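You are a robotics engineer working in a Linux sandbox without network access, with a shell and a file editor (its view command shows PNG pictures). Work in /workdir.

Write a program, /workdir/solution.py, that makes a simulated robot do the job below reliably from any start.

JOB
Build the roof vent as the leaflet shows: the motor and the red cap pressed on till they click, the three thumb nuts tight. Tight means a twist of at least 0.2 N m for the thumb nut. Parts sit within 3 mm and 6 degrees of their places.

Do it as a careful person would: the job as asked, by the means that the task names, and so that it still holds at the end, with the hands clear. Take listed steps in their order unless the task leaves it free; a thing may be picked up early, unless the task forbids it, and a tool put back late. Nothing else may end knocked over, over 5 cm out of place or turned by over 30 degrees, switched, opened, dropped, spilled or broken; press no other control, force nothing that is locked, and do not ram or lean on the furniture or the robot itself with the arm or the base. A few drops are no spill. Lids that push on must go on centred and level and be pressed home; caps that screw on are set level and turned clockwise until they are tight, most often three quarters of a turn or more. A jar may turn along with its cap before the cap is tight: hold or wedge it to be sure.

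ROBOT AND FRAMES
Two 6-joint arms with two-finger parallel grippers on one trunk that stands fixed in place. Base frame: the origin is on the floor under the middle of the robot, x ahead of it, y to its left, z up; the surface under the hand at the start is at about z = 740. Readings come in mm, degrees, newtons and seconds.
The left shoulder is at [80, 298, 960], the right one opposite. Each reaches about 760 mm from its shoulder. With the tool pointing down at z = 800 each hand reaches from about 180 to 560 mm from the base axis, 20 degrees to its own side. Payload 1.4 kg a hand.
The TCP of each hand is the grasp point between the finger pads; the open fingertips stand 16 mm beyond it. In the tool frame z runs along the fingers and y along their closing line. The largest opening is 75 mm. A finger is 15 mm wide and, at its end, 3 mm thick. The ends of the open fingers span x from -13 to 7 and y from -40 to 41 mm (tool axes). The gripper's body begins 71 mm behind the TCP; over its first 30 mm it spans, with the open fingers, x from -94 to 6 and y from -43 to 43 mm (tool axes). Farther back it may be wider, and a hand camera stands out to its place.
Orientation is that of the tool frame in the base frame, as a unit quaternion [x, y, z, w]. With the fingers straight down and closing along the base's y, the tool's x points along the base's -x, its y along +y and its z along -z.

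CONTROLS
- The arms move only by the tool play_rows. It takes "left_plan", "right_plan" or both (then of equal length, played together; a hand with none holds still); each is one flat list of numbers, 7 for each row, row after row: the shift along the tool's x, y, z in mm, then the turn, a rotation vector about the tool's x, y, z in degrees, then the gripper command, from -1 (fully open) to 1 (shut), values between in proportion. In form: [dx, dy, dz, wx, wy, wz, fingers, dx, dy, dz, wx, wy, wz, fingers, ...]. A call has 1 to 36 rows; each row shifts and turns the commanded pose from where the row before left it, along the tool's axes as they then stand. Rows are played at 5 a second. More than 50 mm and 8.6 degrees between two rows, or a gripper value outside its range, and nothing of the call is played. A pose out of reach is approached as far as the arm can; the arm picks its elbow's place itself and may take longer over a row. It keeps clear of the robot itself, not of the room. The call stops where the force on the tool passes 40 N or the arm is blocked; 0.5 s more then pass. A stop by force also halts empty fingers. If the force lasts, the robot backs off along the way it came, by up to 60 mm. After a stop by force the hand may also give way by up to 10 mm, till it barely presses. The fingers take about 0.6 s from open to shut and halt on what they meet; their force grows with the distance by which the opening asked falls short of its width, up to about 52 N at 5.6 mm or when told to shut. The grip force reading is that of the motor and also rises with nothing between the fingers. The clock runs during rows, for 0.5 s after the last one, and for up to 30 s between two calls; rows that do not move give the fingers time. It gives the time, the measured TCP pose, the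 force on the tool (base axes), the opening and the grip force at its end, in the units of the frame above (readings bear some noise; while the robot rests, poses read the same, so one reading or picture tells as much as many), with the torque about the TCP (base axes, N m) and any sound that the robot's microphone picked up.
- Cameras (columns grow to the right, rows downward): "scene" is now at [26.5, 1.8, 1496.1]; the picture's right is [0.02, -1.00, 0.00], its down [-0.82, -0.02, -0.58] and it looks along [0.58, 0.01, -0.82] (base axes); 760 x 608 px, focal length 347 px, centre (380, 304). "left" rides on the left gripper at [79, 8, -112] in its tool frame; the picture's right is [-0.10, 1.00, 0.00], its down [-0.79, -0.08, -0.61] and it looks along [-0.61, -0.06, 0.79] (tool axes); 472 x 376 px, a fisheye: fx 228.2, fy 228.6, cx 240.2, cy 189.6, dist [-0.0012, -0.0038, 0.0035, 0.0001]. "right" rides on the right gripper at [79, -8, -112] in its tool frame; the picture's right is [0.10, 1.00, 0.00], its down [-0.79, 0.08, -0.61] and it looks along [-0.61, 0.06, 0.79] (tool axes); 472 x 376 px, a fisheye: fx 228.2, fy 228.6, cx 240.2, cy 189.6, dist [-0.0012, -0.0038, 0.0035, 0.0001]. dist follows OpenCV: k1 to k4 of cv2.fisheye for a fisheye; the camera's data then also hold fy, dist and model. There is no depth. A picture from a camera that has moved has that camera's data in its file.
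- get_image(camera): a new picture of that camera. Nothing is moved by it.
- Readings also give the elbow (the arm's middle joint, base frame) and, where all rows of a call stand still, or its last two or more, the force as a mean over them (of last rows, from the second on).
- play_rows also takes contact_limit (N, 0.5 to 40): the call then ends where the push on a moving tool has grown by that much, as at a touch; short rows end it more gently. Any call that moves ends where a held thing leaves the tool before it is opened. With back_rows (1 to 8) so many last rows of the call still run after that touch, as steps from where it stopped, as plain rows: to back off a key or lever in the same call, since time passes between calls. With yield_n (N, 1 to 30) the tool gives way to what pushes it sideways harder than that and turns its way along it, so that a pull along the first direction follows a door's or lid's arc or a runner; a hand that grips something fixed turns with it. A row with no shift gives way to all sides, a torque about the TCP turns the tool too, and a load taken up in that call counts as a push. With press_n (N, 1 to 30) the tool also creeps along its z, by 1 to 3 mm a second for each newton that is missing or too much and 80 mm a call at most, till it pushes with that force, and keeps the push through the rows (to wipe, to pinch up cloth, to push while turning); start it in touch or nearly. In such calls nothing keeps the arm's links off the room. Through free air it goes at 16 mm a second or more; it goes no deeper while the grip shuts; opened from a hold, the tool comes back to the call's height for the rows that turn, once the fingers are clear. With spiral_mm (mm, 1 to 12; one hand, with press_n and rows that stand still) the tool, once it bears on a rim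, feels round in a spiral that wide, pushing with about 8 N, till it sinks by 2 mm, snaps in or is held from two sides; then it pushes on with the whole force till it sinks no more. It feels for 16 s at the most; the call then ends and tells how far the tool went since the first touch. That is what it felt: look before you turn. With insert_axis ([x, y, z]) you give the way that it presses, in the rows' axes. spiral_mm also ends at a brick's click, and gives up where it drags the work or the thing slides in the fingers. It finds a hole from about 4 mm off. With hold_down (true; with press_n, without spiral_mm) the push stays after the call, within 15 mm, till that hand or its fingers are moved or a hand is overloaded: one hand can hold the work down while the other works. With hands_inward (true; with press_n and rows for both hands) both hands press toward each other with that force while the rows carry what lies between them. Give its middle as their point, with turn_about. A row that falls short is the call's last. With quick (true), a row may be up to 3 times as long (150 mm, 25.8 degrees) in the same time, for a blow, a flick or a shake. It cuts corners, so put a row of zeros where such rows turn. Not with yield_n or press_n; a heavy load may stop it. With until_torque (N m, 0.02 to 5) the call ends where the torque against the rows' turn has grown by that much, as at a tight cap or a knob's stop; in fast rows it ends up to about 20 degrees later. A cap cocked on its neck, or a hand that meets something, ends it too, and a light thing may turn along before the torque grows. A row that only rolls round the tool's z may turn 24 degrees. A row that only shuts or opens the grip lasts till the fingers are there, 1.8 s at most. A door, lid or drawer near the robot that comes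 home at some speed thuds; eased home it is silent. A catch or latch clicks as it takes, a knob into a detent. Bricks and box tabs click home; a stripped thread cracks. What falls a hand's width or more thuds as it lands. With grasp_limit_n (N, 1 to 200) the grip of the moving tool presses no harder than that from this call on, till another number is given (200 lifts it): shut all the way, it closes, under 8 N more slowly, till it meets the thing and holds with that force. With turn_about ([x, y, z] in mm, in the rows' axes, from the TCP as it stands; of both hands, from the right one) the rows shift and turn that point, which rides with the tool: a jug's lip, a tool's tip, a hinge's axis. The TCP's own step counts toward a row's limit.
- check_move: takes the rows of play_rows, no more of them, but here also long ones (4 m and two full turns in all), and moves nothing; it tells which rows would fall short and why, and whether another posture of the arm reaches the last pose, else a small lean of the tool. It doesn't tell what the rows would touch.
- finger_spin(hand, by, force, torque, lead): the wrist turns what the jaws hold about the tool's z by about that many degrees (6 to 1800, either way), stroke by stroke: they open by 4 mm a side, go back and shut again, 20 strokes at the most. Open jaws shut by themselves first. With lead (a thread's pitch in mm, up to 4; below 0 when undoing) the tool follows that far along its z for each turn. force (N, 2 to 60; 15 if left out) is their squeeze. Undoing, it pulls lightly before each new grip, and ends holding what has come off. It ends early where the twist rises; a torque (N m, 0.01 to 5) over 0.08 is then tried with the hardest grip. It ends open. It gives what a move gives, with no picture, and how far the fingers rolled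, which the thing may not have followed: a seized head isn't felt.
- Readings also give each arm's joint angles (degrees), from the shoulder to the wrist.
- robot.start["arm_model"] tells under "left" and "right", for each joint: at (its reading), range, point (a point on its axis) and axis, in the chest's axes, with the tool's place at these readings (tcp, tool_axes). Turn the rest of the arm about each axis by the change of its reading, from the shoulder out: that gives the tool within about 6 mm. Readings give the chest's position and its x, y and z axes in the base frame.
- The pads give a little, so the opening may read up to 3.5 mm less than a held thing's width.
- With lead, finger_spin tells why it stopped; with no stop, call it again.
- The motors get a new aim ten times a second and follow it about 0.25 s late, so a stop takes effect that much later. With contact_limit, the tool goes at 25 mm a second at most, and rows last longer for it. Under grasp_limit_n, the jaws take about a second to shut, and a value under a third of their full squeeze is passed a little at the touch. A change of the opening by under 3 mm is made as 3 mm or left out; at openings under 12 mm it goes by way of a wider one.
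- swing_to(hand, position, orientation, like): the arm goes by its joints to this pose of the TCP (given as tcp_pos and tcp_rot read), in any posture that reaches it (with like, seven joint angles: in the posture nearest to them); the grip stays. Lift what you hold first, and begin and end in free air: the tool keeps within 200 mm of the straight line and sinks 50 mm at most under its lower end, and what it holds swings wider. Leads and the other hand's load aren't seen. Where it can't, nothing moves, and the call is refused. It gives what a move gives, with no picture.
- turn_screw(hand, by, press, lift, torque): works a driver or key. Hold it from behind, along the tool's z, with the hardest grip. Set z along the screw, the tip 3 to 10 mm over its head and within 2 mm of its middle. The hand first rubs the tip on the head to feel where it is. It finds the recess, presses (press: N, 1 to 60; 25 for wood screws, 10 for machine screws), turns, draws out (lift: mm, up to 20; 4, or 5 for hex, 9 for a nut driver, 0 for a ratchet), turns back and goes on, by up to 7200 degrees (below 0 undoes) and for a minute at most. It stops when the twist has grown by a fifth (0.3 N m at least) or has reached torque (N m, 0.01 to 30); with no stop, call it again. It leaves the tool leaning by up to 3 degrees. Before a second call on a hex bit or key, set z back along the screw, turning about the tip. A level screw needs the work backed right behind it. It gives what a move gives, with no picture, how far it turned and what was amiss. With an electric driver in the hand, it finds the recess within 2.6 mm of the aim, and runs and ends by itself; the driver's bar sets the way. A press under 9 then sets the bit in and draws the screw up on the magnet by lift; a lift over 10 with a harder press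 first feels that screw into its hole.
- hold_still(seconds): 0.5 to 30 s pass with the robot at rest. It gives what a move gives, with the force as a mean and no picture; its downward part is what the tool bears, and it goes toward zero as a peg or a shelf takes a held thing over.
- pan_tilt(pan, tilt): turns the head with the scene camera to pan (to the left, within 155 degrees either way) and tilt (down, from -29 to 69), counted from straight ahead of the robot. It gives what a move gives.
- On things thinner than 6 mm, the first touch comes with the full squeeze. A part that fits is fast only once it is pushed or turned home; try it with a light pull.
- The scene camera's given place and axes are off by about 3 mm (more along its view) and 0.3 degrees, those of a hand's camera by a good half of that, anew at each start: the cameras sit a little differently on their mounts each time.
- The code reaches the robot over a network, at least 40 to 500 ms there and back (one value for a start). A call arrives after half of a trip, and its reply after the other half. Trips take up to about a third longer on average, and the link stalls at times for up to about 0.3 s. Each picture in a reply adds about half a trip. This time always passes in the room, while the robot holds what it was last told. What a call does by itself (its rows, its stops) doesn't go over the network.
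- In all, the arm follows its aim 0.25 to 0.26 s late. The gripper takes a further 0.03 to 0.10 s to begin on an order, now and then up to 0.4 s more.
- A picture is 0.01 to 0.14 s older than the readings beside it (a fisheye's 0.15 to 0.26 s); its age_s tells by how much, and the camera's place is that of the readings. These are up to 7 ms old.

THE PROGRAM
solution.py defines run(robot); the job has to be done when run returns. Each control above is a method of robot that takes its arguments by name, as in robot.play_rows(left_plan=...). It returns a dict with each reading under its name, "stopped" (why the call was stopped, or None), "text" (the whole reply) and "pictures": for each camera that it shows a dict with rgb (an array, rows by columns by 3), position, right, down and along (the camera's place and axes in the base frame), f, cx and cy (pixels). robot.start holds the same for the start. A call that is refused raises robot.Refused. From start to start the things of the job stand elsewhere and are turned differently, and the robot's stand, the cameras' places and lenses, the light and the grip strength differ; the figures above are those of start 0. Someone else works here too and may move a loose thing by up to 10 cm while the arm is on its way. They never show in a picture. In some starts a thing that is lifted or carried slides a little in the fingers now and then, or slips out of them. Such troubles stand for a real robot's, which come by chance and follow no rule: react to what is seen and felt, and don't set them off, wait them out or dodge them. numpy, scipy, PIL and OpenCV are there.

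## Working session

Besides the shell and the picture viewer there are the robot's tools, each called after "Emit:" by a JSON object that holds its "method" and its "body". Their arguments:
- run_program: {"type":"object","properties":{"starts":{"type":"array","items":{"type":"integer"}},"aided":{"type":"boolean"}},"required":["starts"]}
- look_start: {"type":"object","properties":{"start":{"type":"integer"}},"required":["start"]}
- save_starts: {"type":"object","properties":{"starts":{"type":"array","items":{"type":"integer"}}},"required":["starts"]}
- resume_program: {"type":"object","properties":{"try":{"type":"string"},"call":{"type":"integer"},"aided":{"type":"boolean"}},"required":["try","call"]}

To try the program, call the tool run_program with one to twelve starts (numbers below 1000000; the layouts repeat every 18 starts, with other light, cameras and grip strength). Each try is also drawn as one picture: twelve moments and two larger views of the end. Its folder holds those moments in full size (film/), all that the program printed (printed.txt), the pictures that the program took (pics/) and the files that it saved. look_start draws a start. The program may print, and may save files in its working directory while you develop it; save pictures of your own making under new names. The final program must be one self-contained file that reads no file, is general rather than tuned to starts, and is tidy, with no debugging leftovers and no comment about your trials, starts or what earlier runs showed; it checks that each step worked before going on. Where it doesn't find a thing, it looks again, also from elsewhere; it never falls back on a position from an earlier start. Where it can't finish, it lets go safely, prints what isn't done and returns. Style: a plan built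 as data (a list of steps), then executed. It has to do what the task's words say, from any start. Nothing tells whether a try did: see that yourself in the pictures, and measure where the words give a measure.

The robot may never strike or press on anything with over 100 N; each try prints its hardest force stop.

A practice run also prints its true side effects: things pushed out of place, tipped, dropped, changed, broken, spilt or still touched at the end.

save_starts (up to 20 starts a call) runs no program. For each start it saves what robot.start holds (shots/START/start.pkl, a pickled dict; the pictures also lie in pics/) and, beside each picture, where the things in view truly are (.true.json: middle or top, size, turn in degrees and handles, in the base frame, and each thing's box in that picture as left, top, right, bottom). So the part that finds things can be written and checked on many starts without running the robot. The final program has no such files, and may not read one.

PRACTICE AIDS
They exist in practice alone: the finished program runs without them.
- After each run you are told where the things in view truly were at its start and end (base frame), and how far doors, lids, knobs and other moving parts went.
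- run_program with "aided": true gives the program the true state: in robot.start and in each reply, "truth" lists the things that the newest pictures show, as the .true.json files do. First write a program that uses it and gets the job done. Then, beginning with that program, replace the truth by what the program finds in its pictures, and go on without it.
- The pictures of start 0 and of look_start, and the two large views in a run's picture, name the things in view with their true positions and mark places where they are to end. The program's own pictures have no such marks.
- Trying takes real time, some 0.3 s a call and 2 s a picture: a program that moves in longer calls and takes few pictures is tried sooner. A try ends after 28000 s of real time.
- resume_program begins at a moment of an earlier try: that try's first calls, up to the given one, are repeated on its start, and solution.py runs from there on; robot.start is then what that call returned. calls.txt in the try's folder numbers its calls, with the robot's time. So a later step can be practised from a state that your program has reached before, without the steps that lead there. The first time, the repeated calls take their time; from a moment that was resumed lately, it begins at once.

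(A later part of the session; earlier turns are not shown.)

```bash
cd /workdir && wc -l src/*.py && cat src/g_skills.py
```

```text
  135 src/a_math.py
  158 src/b_shape.py
  114 src/c_parts.py
  217 src/d_vision.py
  262 src/e_arm.py
  264 src/f_bench.py
  402 src/g_skills.py
   35 src/h_plan.py
 1587 total
# ---------------------------------------------------------------- handling the parts

PITCH = 1.0
TIGHT = .22     # N m


@dataclass
class Grip:
    """How a hand stands to an upright part: its heading and lean, and to which side the part's axis lies."""
    az: float
    lean: float
    side: int = 1

    def pose(self, kind, foot):
        offset = kind.grip * UP - kind.ahead * flat(self.az) - self.side * kind.aside * flat(self.az + 90)
        return foot + offset, leaning(self.az, self.lean)


class Fitter(Bench):
    """Picks parts up, brings them to their seats and makes them fast."""

    def __init__(self, robot):
        super().__init__(robot)
        self.source = None      # where the held part was taken from, and at which heading of the hand
        self.goal = None        # the grip with which it goes to its seat
        self.gripped_axis = UP  # its axis as the jaws took it, in the tool's axes
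        self.brought = False    # whether the present step's part has been at the vent

    def place(self, step, height):
        return self.vent.world([*step.axis[:2], height])

    def offset(self, step):
        """How far the step's part is beside its axis, and the height of its foot."""
        foot = self.vent.local(self.parts[step.part].pose()[0])
        return norm(foot[:2] - step.axis[:2]), foot[2]

    def height(self, step):
        return self.offset(step)[1]

    def entered(self, step):
        aside, height = self.offset(step)
        return aside < 3.5 and height < step.mouth - step.entry

    def is_set(self, step):
        """Whether the part was let go at the vent and last seen home; for a nut, on its stud."""
        aside, height = self.offset(step)
        if self.parts[step.part].parent is not self.vent or aside > 4:
            return False
        if step.fastening == 'snap' and not any(arm.clicked for arm in self.arms):
            return False
        return height < (step.mouth + 1 if step.fastening == 'thread' else step.seat + 3.5)

    def holder(self):
        return next((arm for arm in self.arms if arm.held is not None), None)

    # ---- choosing grips

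    def merit(self, arm, part, foot, grip, rise, gap):
        """How well a grip suits a part whose foot is at this place, and up to rise above it."""
        p, R = grip.pose(part.kind, foot)
        qs = [arm.solve(p + height * UP, R) for height in (0, rise)]
        room = min(map(arm.chain.room, qs))
        if room < 3:
            return -99
        clear, stretched = self.clearance(p, R, gap, [part]), max(65 - min(q[2] for q in qs), 0)
        return min(room, 12) + 3 * min(clear, 4) + .5 * min(clear, 14) - .3 * stretched - .06 * abs(qs[0][4] - 90)

    def choose_stroke(self, arm, step):
        """The best stroke for turning a nut: its merit, and the grips at which it begins and ends."""
        nut, foot, strokes = self.parts[step.part], self.place(step, step.seat), [(-99, None, None)]
        natural = heading(foot - arm.chain.points[0])

        def ease(grip):
            p, R = grip.pose(NUT, foot)
            room = min(arm.room(p, R), arm.room(p + 6 * UP, R), 12)
            return room / 6 if room > 3 and self.clearance(p, R, 40, [nut]) > 1.5 else 0

        for lean in (36, 40, 44, 48, 50, 52, 53, 54, 56, 58):
            grips = [Grip(natural + turn, lean) for turn in range(48, -49, -3)]
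            for fits, run in itertools.groupby(zip(map(ease, grips), grips), lambda rated: rated[0] > 0):
                eases, run = zip(*run)
                if fits and len(run) > 6:
                    strokes.append((sum(eases) - .2 * abs(lean - 45), run[0], run[-1]))
        return max(strokes, key=lambda stroke: stroke[0])

    def choose_grips(self, arm, step):
        """The best pair of grips with one lean: its merit, the grip at the part's place and that at its seat."""
        part, seat, options = self.parts[step.part], self.place(step, step.seat), [(-99, None, None)]
        kind, natural, leans = part.kind, heading(seat - arm.chain.points[0]), range(22, 65, 3)
        rate = lambda grip: (self.merit(arm, part, seat, grip, step.mouth - step.seat + 15, kind.width + 12), grip)
        if kind is NUT:
            stroke, first, last = self.choose_stroke(arm, step)
            leans = [first.lean] if first else []
        for lean, side in itertools.product(leans, (1, -1) if kind.aside else (1,)):
            grips = [Grip(heading(part.pose()[0] - arm.chain.points[0]) + turn, lean, side) for turn in range(-48, 49, 12)]
            picks = [(self.merit(arm, part, part.pose()[0], grip, 40, kind.width + 22), grip) for grip in grips]
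            if kind is DOME:
                turn = self.misturn(part)
                pairs = [(pick, rate(Grip(natural + wrap(pick[1].az + turn - natural, STUD_SPACING), lean))) for pick in picks]
            elif kind is NUT:
                pairs = itertools.product(picks, [(min(stroke, 30), Grip(min(first.az - 16, last.az + 56), lean))])
            else:
                pairs = itertools.product(picks, [rate(Grip(natural + turn, lean, side)) for turn in range(-48, 49, 12)])
            options += [(min(a[0], b[0]) + .3 * max(a[0], b[0]) - .12 * abs(lean - 35), a[1], b[1]) for a, b in pairs]
        return max(options, key=lambda option: option[0])

    def best(self, choose, step, arms):
        """The arm with the best choice, and that choice; the first of the arms is taken unless it is clearly worse."""
        merit, *choice = choose(arms[0], step)
        arm = arms[0]
        if merit < 25 and len(arms) > 1:
            rival, *its_choice = choose(arms[1], step)
            if rival > merit + 8:
                arm, merit, choice = arms[1], rival, its_choice
        if merit < -20:
            raise Trouble(f'no hand reaches both the {self.parts[step.part].kind.name} and its seat')
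        return arm, *choice

    def misturn(self, dome):
        """How far the dome has to turn for its holes to meet the studs."""
        return wrap(heading(self.vent.R[:, 0]) - heading(dome.pose()[1][:, 0]), STUD_SPACING)

    # ---- picking up and letting go

    def fetch(self, step):
        part = self.parts[step.part]
        kind, on_left = part.kind, self.vent.local(part.pose()[0])[1] > -100
        arm, grip, self.goal = self.best(self.choose_grips, step, self.arms if on_left else self.arms[::-1])
        p, R = grip.pose(kind, part.pose()[0])
        self.travel(arm, *arm.pose(self.aloft(arm, p - 25 * flat(grip.az), R)), 75)
        self.spot(arm, part, 40, .55)
        arm, grip, self.goal = self.best(self.choose_grips, step, [arm])
        for back, height, opening in ((10, 30, 75), (0, 3, kind.width + 26)):
            p, R = grip.pose(kind, part.pose()[0])
            arm.go(p + height * UP - back * flat(grip.az), R, 25 if back else 15, opening=opening)
            self.spot(arm, part, 12, .3)
        arm.trim(*grip.pose(kind, part.pose()[0]), tolerance=1.5)
        arm.jaws(0, kind.squeeze, 7)
        if not kind.pinched(arm.gap):
            arm.jaws(kind.width + 26)
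            raise Lost(f'the jaws missed the {kind.name}')
        self.source = part.pose()[0], part.parent, grip.az
        part.attach(arm.hand)
        arm.held, self.gripped_axis, self.brought = part, part.R[:, 2], False
        if not kind.aside:
            part.p[1] = 0       # the jaws centre it
        arm.lift(25)
        return arm

    def release(self, arm, parent):
        part, arm.held = arm.held, None
        part.attach(parent)
        arm.jaws(part.kind.width + 12)
        if part.kind is not NUT:
            arm.lift(35, back=8)

    def put_back(self, arm):
        """Sets the held part down where it was taken from."""
        foot, parent, az = self.source
        self.travel(arm, *self.bringing(arm, foot + 12 * UP, wrap(az - facing(arm.hand.R))))
        arm.trim(*self.bringing(arm, foot + 10 * UP), arm.held.pose()[0])
        arm.lift(-12, touch=True)
        self.release(arm, parent)

    # ---- bringing a part to its seat

    def watch(self, arm, step):
        """Brings the other hand's camera to look from the side at the spot where a hand will set its part."""
        watcher, az, target, options = self.other(arm), facing(arm.hand.R), self.place(step, step.mouth + 10), []
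        poses = [self.bringing(arm, self.place(step, height)) for height in (step.seat, step.mouth, step.mouth + 25)]
        offsets = [(stud - target) * [1, 1, 0] for stud in self.vent.world(STUDS)]
        best_turn = 60 if arm.held.kind is NUT else 90
        for turn, lean, distance in itertools.product(range(48, 137, 8), (35, 45), range(130, 260, 15)):
            way = flat(az + turn * arm.side)
            p, R = target - distance * way + 75 * UP, leaning(az + turn * arm.side, lean)
            room = watcher.room(p, R)
            if room > 3:
                open_view = min([28] + [abs(np.cross(way, d)[2]) for d in offsets if d @ way < -20])
                options.append((min(room, 10) - .12 * abs(turn - best_turn) + .3 * open_view - .1 * distance + .1 * lean, p, R))
        for _, p, R in sorted(options, key=lambda option: -option[0]):
            if all(self.apart(pose, (p, R)) > ELBOW_ROOM for pose in poses) and self.clearance(p, R, 75) > 15:
                with contextlib.suppress(Trouble):
                    route = self.route(watcher, p, R)
                    if not self.crowded(watcher, route):
                        break
        else:
            raise Trouble('the other hand finds no place to look from')
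        watcher.move(route, opening=75)

    def bringing(self, arm, foot, spin=0):
        """The hand's pose that has the held part upright with its foot at this place, turned by spin."""
        p, R = arm.held.pose()
        turn = rot_z(spin) @ onto(R[:, 2])
        return foot + turn @ (arm.hand.p - p), turn @ arm.hand.R

    def sight(self, arm, touching=False):
        """Measures the held part against the vent with both hands' cameras.

        It may have slid in the fingers; and where it touches, the hand is higher than it reads.
        """
        part, (p, R) = arm.held, arm.hand.pose()
        views, guesses = [arm.picture(), self.other(arm).picture()], [{}]
        part.R = onto(part.R[:, 2], self.gripped_axis) @ part.R
        if touching:
            guesses += [{arm.hand: (p + give * UP, R)} for give in (3, 6)]
        else:
            slides = grid((12, 2), 0, (12, 2), 0, (15, 5), 0)
            sizes = norm(slides * [1, 1, 1, .4, .4, .4], axis=1)
            moves = np.hstack([slides[:, :3] @ R.T, slides[:, 3:] @ R.T])
            scores = sum(sweep(view, [part], self.scene(), p, moves, 1.5, 5) for view in views) - .005 * sizes
            if scores.max() > scores[sizes < 3].max() + .05:
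                slide = slides[scores.argmax()]
                guesses.append({part: (rot(slide[3:]) @ part.p + slide[:3], rot(slide[3:]) @ part.R)})
        tilt = 1.2 if part.kind.height > 20 else .3     # a short part's tilt does not show
        shown = self.measure(views, {part: (1.5, .8, 1.5, tilt, tilt, tilt)}, guesses, arm if touching else None).share[part] > .3 * part.kind.clarity
        if shown and not touching:
            if norm(np.cross(part.R[:, 2], self.gripped_axis)) > np.radians(4):
                self.gripped_axis = part.R[:, 2]
            if part.kind is DOME:
                self.find_holes(views, part)
        return shown

    def present(self, arm, step):
        """Carries the held part to just over its place, with the other hand looking on."""
        over, self.brought = self.place(step, max(step.mouth + 18, 72)), True
        self.travel(arm, *self.bringing(arm, over, wrap(self.goal.az - facing(arm.hand.R))))
        self.watch(arm, step)
        if not self.sight(arm):
            raise Trouble(f'the {arm.held.kind.name} does not show in the fingers')

    def align(self, arm, foot, tolerance=1.2):
        """Sets the held part upright with its foot at this place, looking again after each correction."""
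        part, keyed = arm.held, arm.held.kind is DOME
        for _ in range(4):
            p, R = self.bringing(arm, foot, self.misturn(part) if keyed else 0)
            if norm(p - arm.hand.p) > 12 or norm(rotvec(R @ arm.hand.R.T)) > 5:
                arm.go(p + 3 * UP, R)
            arm.trim(p, R, part.pose()[0], tolerance, (1, 1, .4, .6, .6, 1.3 if keyed else .2))
            before = part.pose()[0]
            self.sight(arm)
            moved, off = (norm((part.pose()[0] - place)[:2]) for place in (before, foot))
            if moved < tolerance and off < 1.5 * tolerance and not (keyed and abs(self.misturn(part)) > 1.2):
                break

    def enter(self, arm, step):
        """Gets the held part's foot past the mouth of its place; if it will not go in, tries a little to each side."""
        for ahead, aside in ((0, 0), (0, 0), (2, 0), (-2, 0), (0, 2), (0, -2)):
            shift = rot_z(facing(arm.hand.R)) @ [ahead, aside, 0]
            self.align(arm, self.place(step, step.mouth + 3) - 3 * arm.drift() + shift)
            arm.dip(self.height(step) - step.mouth + 3)
            arm.wiggle()
            if self.sight(arm, touching=True) and self.entered(step):
                return
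            arm.lift(step.mouth + 7 - self.height(step), touch=True)
        raise Trouble(f'the {arm.held.kind.name} does not go in')

    def lower(self, arm, step):
        arm.lift(step.seat - 2 - self.height(step), touch=True)
        if self.height(step) > step.seat + 4:
            arm.wiggle(4)

    # ---- the ways of making a part fast

    def slide(self, arm, step):
        """Takes the part as far down as the fingers have room; it slides the rest of the way by itself."""
        arm.lift(step.seat + 7 - self.height(step), touch=True)

    def rest(self, arm, step):
        self.lower(arm, step)
        arm.push(4)

    def snap(self, arm, step):
        self.lower(arm, step)
        for force in (12, 17, 22):
            if not arm.clicked:
                arm.push(force)
        if not arm.clicked:
            arm.play([arm.q] * 3, touch=True, press_n=28, insert_axis=(-UP @ arm.hand.R).tolist())
        if not arm.clicked:
            raise Trouble(f'the {arm.held.kind.name} does not click')

    def thread(self, arm, step):
        foot, (p, R) = arm.held.pose()[0], arm.hand.pose()
        angle = wrap(self.best(self.choose_stroke, step, [arm])[2].az - facing(R))
        turns = [rot_z(share * angle) for share in np.linspace(0, 1, 16)[1:]]
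        qs = arm.course(arm.path((foot + turn @ (p - foot), turn @ R) for turn in turns), 20)
        arm.play(arm.chase(qs, 3), touch=True)

    def inspect(self, step):
        """Looks with both hands' cameras whether the part is on its axis, and how high; tells whether it shows there."""
        part, views = self.parts[step.part], [arm.picture() for arm in self.arms]
        height = step.mouth - 2.5 if step.fastening == 'thread' else step.seat + .5
        part.attach(self.vent)
        part.p, part.R = np.array([*step.axis[:2], height]), onto(part.R[:, 2]) @ part.R
        span = (step.mouth - step.seat) / 2
        moves = grid(0, 0, (span + 3, 1.5), 0, 0, (part.kind.period / 2, 4)) + (step.seat + span - height) * np.eye(6)[2]
        best = moves[sum(sweep(view, [part], self.scene(), part.pose()[0], moves, 1.3, 5) for view in views).argmax()]
        fit = self.measure(views, {part: (1, 1, 1.5, 1.5, 1.5, 2)}, [{}, {part: (part.p + best[:3], rot(best[3:]) @ part.R)}])
        return fit.share[part] > .35 * part.kind.clarity and self.offset(step)[0] < 4

    def install(self, step):
        arm = self.holder() or self.fetch(step)
        if not self.entered(step):
            self.present(arm, step)
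            self.enter(arm, step)
        getattr(self, step.fastening)(arm, step)
        self.release(arm, self.vent)
        if not self.inspect(step):
            raise Lost(f'the {self.parts[step.part].kind.name} does not show at its seat')
        if not self.is_set(step):
            raise Trouble(f'the {self.parts[step.part].kind.name} is not home')

    # ---- screwing a nut down

    def round_nut(self, arm, nut, start, end, lean):
        """Joint angles that take the hand round the nut from one heading to another, a row each."""
        n = int(abs(end - start) / 7.5) + 1
        shares = np.r_[0, (np.arange(n) + .5) / n, 1]
        return np.array(arm.path(Grip(start + (end - start) * share, lean).pose(NUT, nut.pose()[0]) for share in shares))

    def swing_round(self, arm, nut, grip):
        """Takes the open hand round the nut to a grip, and measures the nut's height from there unless the knob hides it."""
        qs = self.round_nut(arm, nut, facing(arm.hand.R), grip.az, grip.lean)
        arm.play([arm.q, *arm.chase(qs), qs[-1]], [NUT.width + 12] * (len(qs) + 3))
        fit = self.measure([arm.picture()], {nut: (0, 0, .7, 0, 0, 0)})
        if fit.count[nut] > 15 and fit.share[nut] < .2:
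            raise Lost('the nut does not show on its stud')

    def screw_down(self, step):
        """Turns the nut, stroke by stroke, till it is down and twice in a row stops the hand with the twist asked for."""
        nut = self.parts[step.part]
        arm, first, last = self.best(self.choose_stroke, step, sorted(self.arms, key=lambda arm: norm(arm.hand.p - nut.pose()[0])))
        self.park(self.other(arm))
        if norm(arm.hand.p - nut.pose()[0]) > 30:
            self.travel(arm, *last.pose(NUT, nut.pose()[0]), NUT.width + 12)
        nut.p, nut.R = np.array([*step.axis[:2], nut.p[2]]), EYE3
        drop, due, stops = PITCH * (first.az - last.az) / 360, nut.p[2], 0
        while stops < 2:
            if due < step.seat - 4:
                raise Trouble('the nut does not come tight')
            self.swing_round(arm, nut, first)
            arm.trim(*first.pose(NUT, nut.pose()[0]), tolerance=3, weights=(.8, .8, 1, .3, .3, .1), tries=3)
            forth = arm.chase(self.round_nut(arm, nut, first.az, last.az, first.lean), 1)
            shut = NUT.width - 5.2 - 1.5 * (due < step.seat - 1.5)
            stopped = arm.play([arm.q, *forth], [shut] * (len(forth) + 1), touch=True, until_torque=TIGHT)
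            stops = stops + 1 if 'torque' in (stopped or '') and nut.p[2] < step.seat + 2 else 0
            due, nut.p[2] = due - drop, max(nut.p[2] - drop, step.seat)
        self.swing_round(arm, nut, Grip(last.az + 12, last.lean))
        if nut.p[2] > step.seat + 1.5:
            raise Trouble('the nut binds before it is down')
        arm.lift(25, back=6)

    # ---- whole steps

    def recover(self, step, trouble, again):
        """Gets ready for another go at a step. A part that keeps giving trouble in the fingers is set down, to be taken anew."""
        arm = self.holder()
        if arm is not None:
            if again:
                self.put_back(arm)
            return
        for arm in self.arms:
            if arm.gap < 60:
                arm.jaws(min(arm.gap + 12, 75))
        if self.brought:
            for arm in sorted(self.arms, key=lambda arm: norm(arm.hand.p - self.vent.p)):
                self.overlook(arm, *VIEWPOINTS[1])
            if self.inspect(step):
                return
        if self.brought or isinstance(trouble, Lost):
            self.search(self.parts[step.part])

    def carry_out(self, step):
        """Does a step; after a mishap it sets things right and tries again, a few times."""
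        mishap = None
        self.brought = self.left.clicked = self.right.clicked = False
        for attempt in range(6):
            try:
                if mishap:
                    print(f'{step.part}: {mishap}; trying again')
                    self.recover(step, mishap, attempt % 2 == 0)
                if not self.is_set(step):
                    self.install(step)
                if step.fastening == 'thread':
                    self.screw_down(step)
                return
            except (Trouble, self.robot.Refused) as trouble:
                mishap = trouble
        raise mishap

    def withdraw(self):
        """Sets down what is still held, and takes the hands away."""
        for arm in sorted(self.arms, key=lambda arm: arm.held is not None):
            with contextlib.suppress(Trouble, self.robot.Refused):
                if arm.held is not None:
                    self.put_back(arm)
            with contextlib.suppress(Trouble, self.robot.Refused):
                if arm.held is None:
                    arm.jaws(max(arm.opening, min(arm.gap + 12, 75)))
                    self.park(arm)
```

```bash
cd /workdir && cat src/h_plan.py && cat src/e_arm.py
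```

```text
# ---------------------------------------------------------------- the plan

@dataclass(eq=False)
class Step:
    """Which part goes where on the vent base, and how it is made fast. Heights are its foot's, over the table."""
    part: str
    axis: np.ndarray
    mouth: float            # where it first meets what takes it
    seat: float             # where it is home
    fastening: str          # 'rest', 'slide', 'snap' or 'thread'
    entry: float = 3.5      # how far below the mouth it has surely gone in


def build_plan():
    middle = np.zeros(3)
    return [Step('motor', middle, HOLDER_TOP, 14.5, 'snap'),
            Step('wheel', middle, SHAFT_TOP, 61.5, 'rest'),
            Step('cap', middle, SHAFT_TOP, 85.5, 'snap'),
            Step('screen', middle, COLLAR_TOP, 55, 'rest'),
            *[Step(f'sleeve {k}', stud, STUD_TOP, 55, 'slide') for k, stud in enumerate(STUDS)],
            Step('dome', middle, STUD_TOP - 22, 85.3, 'rest'),
            *[Step(f'nut {k}', stud, STUD_TOP + 2, 110.3, 'thread', entry=1.4) for k, stud in enumerate(STUDS)]]


def run(robot):
    fitter, plan = Fitter(robot), build_plan()
    try:
        fitter.prepare()
        while plan:
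            fitter.carry_out(plan[0])
            plan.pop(0)
        print('The roof vent is built.')
    except (Trouble, robot.Refused) as trouble:
        print(f'Stopped: {trouble}. Not done: {", ".join(step.part for step in plan)}.')
    fitter.withdraw()
# ---------------------------------------------------------------- arms

REST = np.array([287, 272, 1006])      # where a hand rests; there its TCP is read truest


class Arm:
    """One arm: its readings, its calibration, its hand and camera, and its moves.

    Joint angles q are always as read; poses are the true ones, as far as the calibration knows.
    """
    # Spread of the calibration's terms: joint offsets, sag, gearing, slack, then shifts of shoulder and tool.
    SLACK = np.array([.12, .1, .12, .15, .25, .25])
    SPREAD = np.r_[.5, 1.2, 1.2, 3, 1.7, 2.5, 1, 1, 1, [.15] * 6, SLACK, 20, 20, 20, 1, 1, 1]
    STIFFNESS = np.radians([80, 80, 80, 10, 10, 10]) * 1000   # N mm per degree
    FRICTION = np.array([[.5, .44, 1.15, 1.5, .9, .92], [.62, .44, 1.3, 1.8, 1.12, 1.02]])   # degrees, forward and back
    DRAG = np.array([0, 0, 0, .44, .44, .44])   # rows by which the wrist trails the arm
    PULSE_START = np.array([1.2, 1.55, 1.5, 1.25, 1.45, 1.3])
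    PULSE_GAIN = np.array([.45, .85, .8, .55, .5, .5])
    PULSE_NOISE = np.array([.07, .12, .14, .12, .08, .08])

    def __init__(self, robot, name, pair):
        self.robot, self.name, self.pair, self.side = robot, name, pair, 1 if name == 'left' else -1
        self.chain = Chain(self.side)
        self.terms, self.covariance = np.zeros(len(self.SPREAD)), np.diag(self.SPREAD ** 2)
        H = self.sensitivity(self.chain.ik(REST * [1, self.side, 1], leaning(0, 0)))[:3]
        self.covariance -= self.covariance @ H.T @ np.linalg.solve(H @ self.covariance @ H.T + 4 ** 2 * EYE3, H @ self.covariance)
        self.extra_lead, self.extra_kick = np.zeros((2, 6)), np.zeros((2, 6))
        self.hand = Node(PALM)
        self.fingers = [Node(shape, parent=self.hand) for shape in FINGERS.values()]
        self.q, self.opening, self.held, self.adrift, self.clicked = None, 75.0, None, False, False
        self.read(robot.start)
        self.aim = p, R = self.chain.fk(self.q)
        picture = robot.start['pictures'][name]
        self.mount = (picture['position'] - p) @ R      # where the readings have the camera
        self.camera = Camera(None, self.mount, R.T @ axes_of(picture), self.hand)

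    # ---- readings and calibration

    def read(self, reply):
        self.readings = {key: reply[f'{self.name}_{key}'] for key in ('tcp_pos', 'tcp_rot', 'joint angles', 'finger_gap')}
        get = lambda key: np.array(self.readings[key], float)
        q = np.delete(get('joint angles'), 2)
        p, R = self.chain.fk(q)
        miss = np.r_[get('tcp_pos') - p, rotvec(Rotation.from_quat(get('tcp_rot')).as_matrix() @ R.T)]
        J = self.chain.jacobian(q)
        q = q + np.linalg.solve(J.T @ J + 3 * np.eye(6), J.T @ miss)
        if self.q is not None:
            keep = np.ones(len(self.terms))
            keep[15:21] = np.exp(-abs(q - self.q) / 4 - .02)
            self.terms = self.terms * keep
            self.covariance = self.covariance * np.outer(keep, keep) + np.diag((1 - keep ** 2) * self.SPREAD ** 2)
        self.q, self.gap = q, float(get('finger_gap'))
        self.hand.put(*self.pose(q))
        for finger, side in zip(self.fingers, FINGERS):
            finger.p = np.array([0, side * self.gap / 2, 0])

    def joint_errors(self, q):
        """What each of the calibration's joint terms adds to each joint's angle."""
        p, R = self.chain.fk(q)
        load = self.chain.jacobian(q, p - 110 * R[:, 2])[2] / [1, 7.5, 4.5, 1.5, 1, 1]
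        return np.hstack([np.eye(6), np.diag(load)[:, 1:4], np.diag(q - [20, 40, 75, 40, 90, 0]) / 30, np.eye(6)])

    def pose(self, q):
        p, R = self.chain.fk(q + self.joint_errors(q) @ self.terms[:21])
        return p + self.terms[21:24] + R @ self.terms[24:], R

    def solve(self, p, R):
        """Joint angles for a pose, or None."""
        q = true = self.chain.ik(p - self.terms[21:24] - R @ self.terms[24:], R)
        for _ in range(0 if true is None else 2):
            q = true - self.joint_errors(q) @ self.terms[:21]
        return q

    def room(self, p, R):
        return self.chain.room(self.solve(p, R))

    def sensitivity(self, q):
        errors = self.joint_errors(q)
        shifts = np.vstack([np.hstack([EYE3, self.pose(q)[1]]), np.zeros((3, 6))])
        return np.hstack([self.chain.jacobian(q + errors @ self.terms[:21]) @ errors, shifts])

    def doubt(self):
        """The ways in which the hand's pose may be off."""
        H = self.sensitivity(self.q)
        return np.linalg.cholesky(H @ self.covariance @ H.T)

    def learn(self, spread):
        """Updates the calibration (a Kalman filter) so that it gives the pose to which the hand was just fitted."""
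        H = self.sensitivity(self.q)
        before = H @ self.covariance @ H.T
        gain = self.covariance @ H.T @ np.linalg.inv(before)
        self.covariance = self.covariance + gain @ (spread - before) @ gain.T
        for _ in range(3):
            p, R = self.pose(self.q)
            self.terms = self.terms + gain @ np.r_[self.hand.p - p, rotvec(self.hand.R @ R.T)]

    def picture(self):
        """A view from the hand; it is taken again if the arm has crept since it was last read."""
        for _ in range(3):
            picture, (p, R) = self.robot.get_image(camera=self.name)['pictures'][self.name], self.chain.fk(self.q)
            if norm(p + R @ self.mount - picture['position']) < 1.6:
                break
            self.read(self.robot.hold_still(seconds=.5))
        return View(picture, self.camera)

    # ---- moves

    def strain(self, q, force):
        """How far the joints' commands must lie beyond them for the tool to push with this force."""
        return np.degrees(force @ self.chain.jacobian(q)[:3]) / self.STIFFNESS

    def lead(self, q, way):
        """How far the commands must run ahead of the joints, against friction, to move them this way."""
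        p, R = self.chain.fk(q)
        friction = self.FRICTION + self.extra_lead
        friction[:, 1] -= self.chain.jacobian(q, p - 110 * R[:, 2])[2, 1] * np.array([.143, .235])
        return np.clip(way, -1, 1) * np.where(way > 0, *friction)

    def play(self, commands, openings=None, touch=False, **options):
        """Commands these joint angles (and finger gaps), one row each, or more where a row would be too long.

        Tells why the rows were stopped, if they were; unless a touch is expected, that is trouble.
        """
        if self.adrift:
            self.settle()
        rows, limit, stopped = [], 3 if options.get('quick') else 1, None
        load = 0 if self.held is None else self.held.kind.weight
        for q, opening in zip(commands, [self.opening] * len(commands) if openings is None else openings):
            (p0, R0), (p1, R1) = self.aim, self.chain.fk(q + self.strain(q, load * UP))
            turn = rotvec(R0.T @ R1)
            n = int(max(norm(p1 - p0) / 48, norm(turn) / 8.4) / limit) + 1
            rows += [[*(p1 - p0) @ R0 @ rot(turn * k / n) / n, *turn / n, 1 - opening / 37.5] for k in range(n)]
            self.aim, self.opening = (p1, R1), opening
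        while rows and not stopped:
            self.adrift = True
            reply = self.robot.play_rows(**{f'{self.name}_plan': np.ravel(rows[:36]).tolist()}, **options)
            stopped, rows = reply['stopped'] or ('out of reach' if 'out of reach' in reply['text'] else None), rows[36:]
            self.adrift, self.clicked = bool(stopped), self.clicked or 'snap' in (reply.get('heard') or '')
            for arm in self.pair:
                arm.read(reply)
        if self.held is not None and self.gap < max(self.held.kind.width - 8, .6):
            part, self.held = self.held, None
            part.attach(None)
            raise Lost(f'the {part.kind.name} slipped out of the fingers')
        if stopped and not touch:
            raise Trouble(f'the {self.name} arm was stopped ({stopped})')
        return stopped

    def settle(self):
        """Makes the present pose the commanded one, after rows that were stopped or fell short."""
        self.aim = self.chain.fk(self.q)
        with contextlib.suppress(self.robot.Refused):
            self.read(self.robot.swing_to(hand=self.name, position=self.readings['tcp_pos'],
                                          orientation=self.readings['tcp_rot'], like=self.readings['joint angles']))
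            self.adrift = False

    def course(self, waypoints, step):
        """Joint angles along the waypoints, at most step apart at the TCP, slowing down toward the end."""
        qs = np.array([self.q, *waypoints])
        lengths = [max(norm(move[:3]), 6 * norm(move[3:]), 4 * abs(b - a).max(), 1e-6)
                   for a, b in zip(qs, qs[1:]) for move in [self.chain.jacobian((a + b) / 2) @ (b - a)]]
        marks, left = np.r_[0, np.cumsum(lengths)], [0.0]
        while left[-1] < marks[-1]:
            left.append(left[-1] + min(step, 5 + .6 * left[-1], 10 + .5 * max(marks[-1] - left[-1], 0)))
        at = marks[-1] * (1 - np.array(left[::-1]) / left[-1])
        return np.stack([np.interp(at, marks, column) for column in qs.T], 1)

    def chase(self, qs, press=0):
        """Commands that take the joints from the first of these angles through the others, a row each."""
        steps = np.diff(qs, axis=0)
        way = np.sign(steps) * (np.ptp(qs, axis=0) > .25)
        speeds = (np.vstack([0 * steps[:1], steps]) + np.vstack([steps, 0 * steps[:1]])) / 2
        return [q + self.lead(q, w) + self.DRAG * speed + self.strain(q, -press * UP)
                for q, w, speed in zip(qs, [.8 * way[0], *way], speeds)] + [qs[-1] + self.lead(qs[-1], way[-1])]

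    def move(self, waypoints, step=40, opening=None, touch=False):
        """Goes through joint waypoints, and learns from where it ends how far the commands must lead."""
        qs = self.course(waypoints, step)
        way, commands = np.sign(qs[-1] - qs[-2]), self.chase(qs) + [qs[-1]]
        self.play(commands, None if opening is None else [opening] * len(commands), touch)
        if not touch:
            short = (qs[-1] - self.q) * way
            telling = (abs(qs[-1] - qs[max(len(qs) - 5, 0)]) > 1.5) & (abs(short) < 1.2)
            self.extra_lead[(way < 0).astype(int), range(6)] += .2 * short * telling
            self.extra_lead = self.extra_lead.clip(-.4 * self.FRICTION.max(0) - .2, .8)

    def path(self, poses):
        qs = [self.solve(p, R) for p, R in poses]
        if min(map(self.chain.room, qs)) < min(-1, self.chain.room(self.q) - .5):
            raise Trouble(f'the {self.name} arm cannot reach there')
        return qs

    def line(self, p, R, start=None):
        """Joint waypoints along the straight line to a pose."""
        p0, R0 = start or self.hand.pose()
        turn = rotvec(R @ R0.T)
        n = int(max(norm(p - p0) / 20, norm(turn) / 6)) + 1
        return self.path((p0 + (p - p0) * k / n, rot(turn * k / n) @ R0) for k in range(1, n + 1))

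    def go(self, p, R, step=15, **options):
        self.move(self.line(p, R), step, **options)

    def lift(self, height, back=0, touch=False):
        self.go(self.hand.p + height * UP - back * flat(facing(self.hand.R)), self.hand.R, 9, touch=touch)

    def pulse(self, change):
        """Jogs the joints by about so much: a short kick past their friction, then back to rest."""
        q, back = self.q, (change < 0).astype(int)
        kick = self.PULSE_START * self.lead(q, np.sign(change)) + np.sign(change) * self.extra_kick[back, range(6)] + change / self.PULSE_GAIN
        self.play([q + kick, q + change], quick=True)
        short = (q + change - self.q) * np.sign(change)
        self.extra_kick[back, range(6)] += .6 * np.clip(short, -.5, .5) + .12 * (short > .8 * abs(change))
        self.extra_kick = self.extra_kick.clip(-.8, 1.2)

    def trim(self, p, R, at=None, tolerance=1.0, weights=(1, 1, .6, .6, .6, .3), tries=8):
        """Jogs the hand to a pose, judged at a point that rides with it; tells whether it got within the tolerance."""
        self.path([(p, R)])
        at, weights = self.hand.local(self.hand.p if at is None else at), np.array(weights)
        for left in range(tries, -1, -1):
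            point = self.hand.world(at)
            miss = weights * np.r_[p + R @ at - point, rotvec(R @ self.hand.R.T)]
            if norm(miss) < tolerance or not left:
                return norm(miss) < tolerance
            J = weights[:, None] * self.chain.jacobian(self.q, self.chain.fk(self.q)[0] + point - self.hand.p)
            plans = []
            for used in np.array(list(itertools.product((0, 1), repeat=6))[1:]):
                change = np.linalg.solve((J * used).T @ (J * used) + .3 * np.eye(6), (J * used).T @ miss)
                noise = norm(J * used * (self.PULSE_NOISE + .15 * abs(change)))
                plans.append((np.hypot(norm(miss - J @ change), noise), change))
            change = min(plans, key=lambda plan: plan[0])[1]
            if self.chain.room(self.q + change) < min(1, self.chain.room(self.q)):
                return False
            self.pulse(change / max(1, abs(change).max() / 1.5))

    def dip(self, depth):
        """Lowers the hand (or lifts it) by the shoulder alone, which keeps the other joints where they are."""
        change = np.eye(6)[1] * depth / -self.chain.jacobian(self.q)[2, 1]
        lead = self.q + self.lead(self.q, np.sign(change))
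        self.play([lead + k * change for k in (0, .25, .5, .75, 1, 1)] + [self.q + change], touch=True)

    def drift(self):
        """How far the hand moves to the side for each millimetre of a dip."""
        way = self.chain.jacobian(self.q)[:3, 1]
        return way / -way[2] + UP

    def push(self, force):
        """Presses straight down with about this force, and eases off."""
        strain = self.strain(self.q, -force * UP)
        strain[3:] = strain[3:].clip(-5, 5)
        strain += self.lead(self.q, np.eye(6)[1])
        self.play([self.q + k * strain for k in (.3, .55, .8, 1, 1, 1, .5, 0)], touch=True)

    def wiggle(self, force=3):
        """Presses down lightly while a growing push to the side goes round, so that a held part finds its hole."""
        lead = self.q + self.lead(self.q, np.eye(6)[1])
        pushes = [(1.5 + k / 8.5) * flat(60 * k) - force * min(1, (k + 1) / 4) * UP for k in range(18)]
        self.play([lead + self.strain(self.q, push) for push in (0 * UP, *pushes, -force * UP, -force * UP)], touch=True)

    def jaws(self, opening, squeeze=200, rows=3):
        """Opens or shuts the fingers, with the arm at ease."""
        self.play([self.q] * rows, [opening] * rows, touch=True, grasp_limit_n=squeeze)
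```

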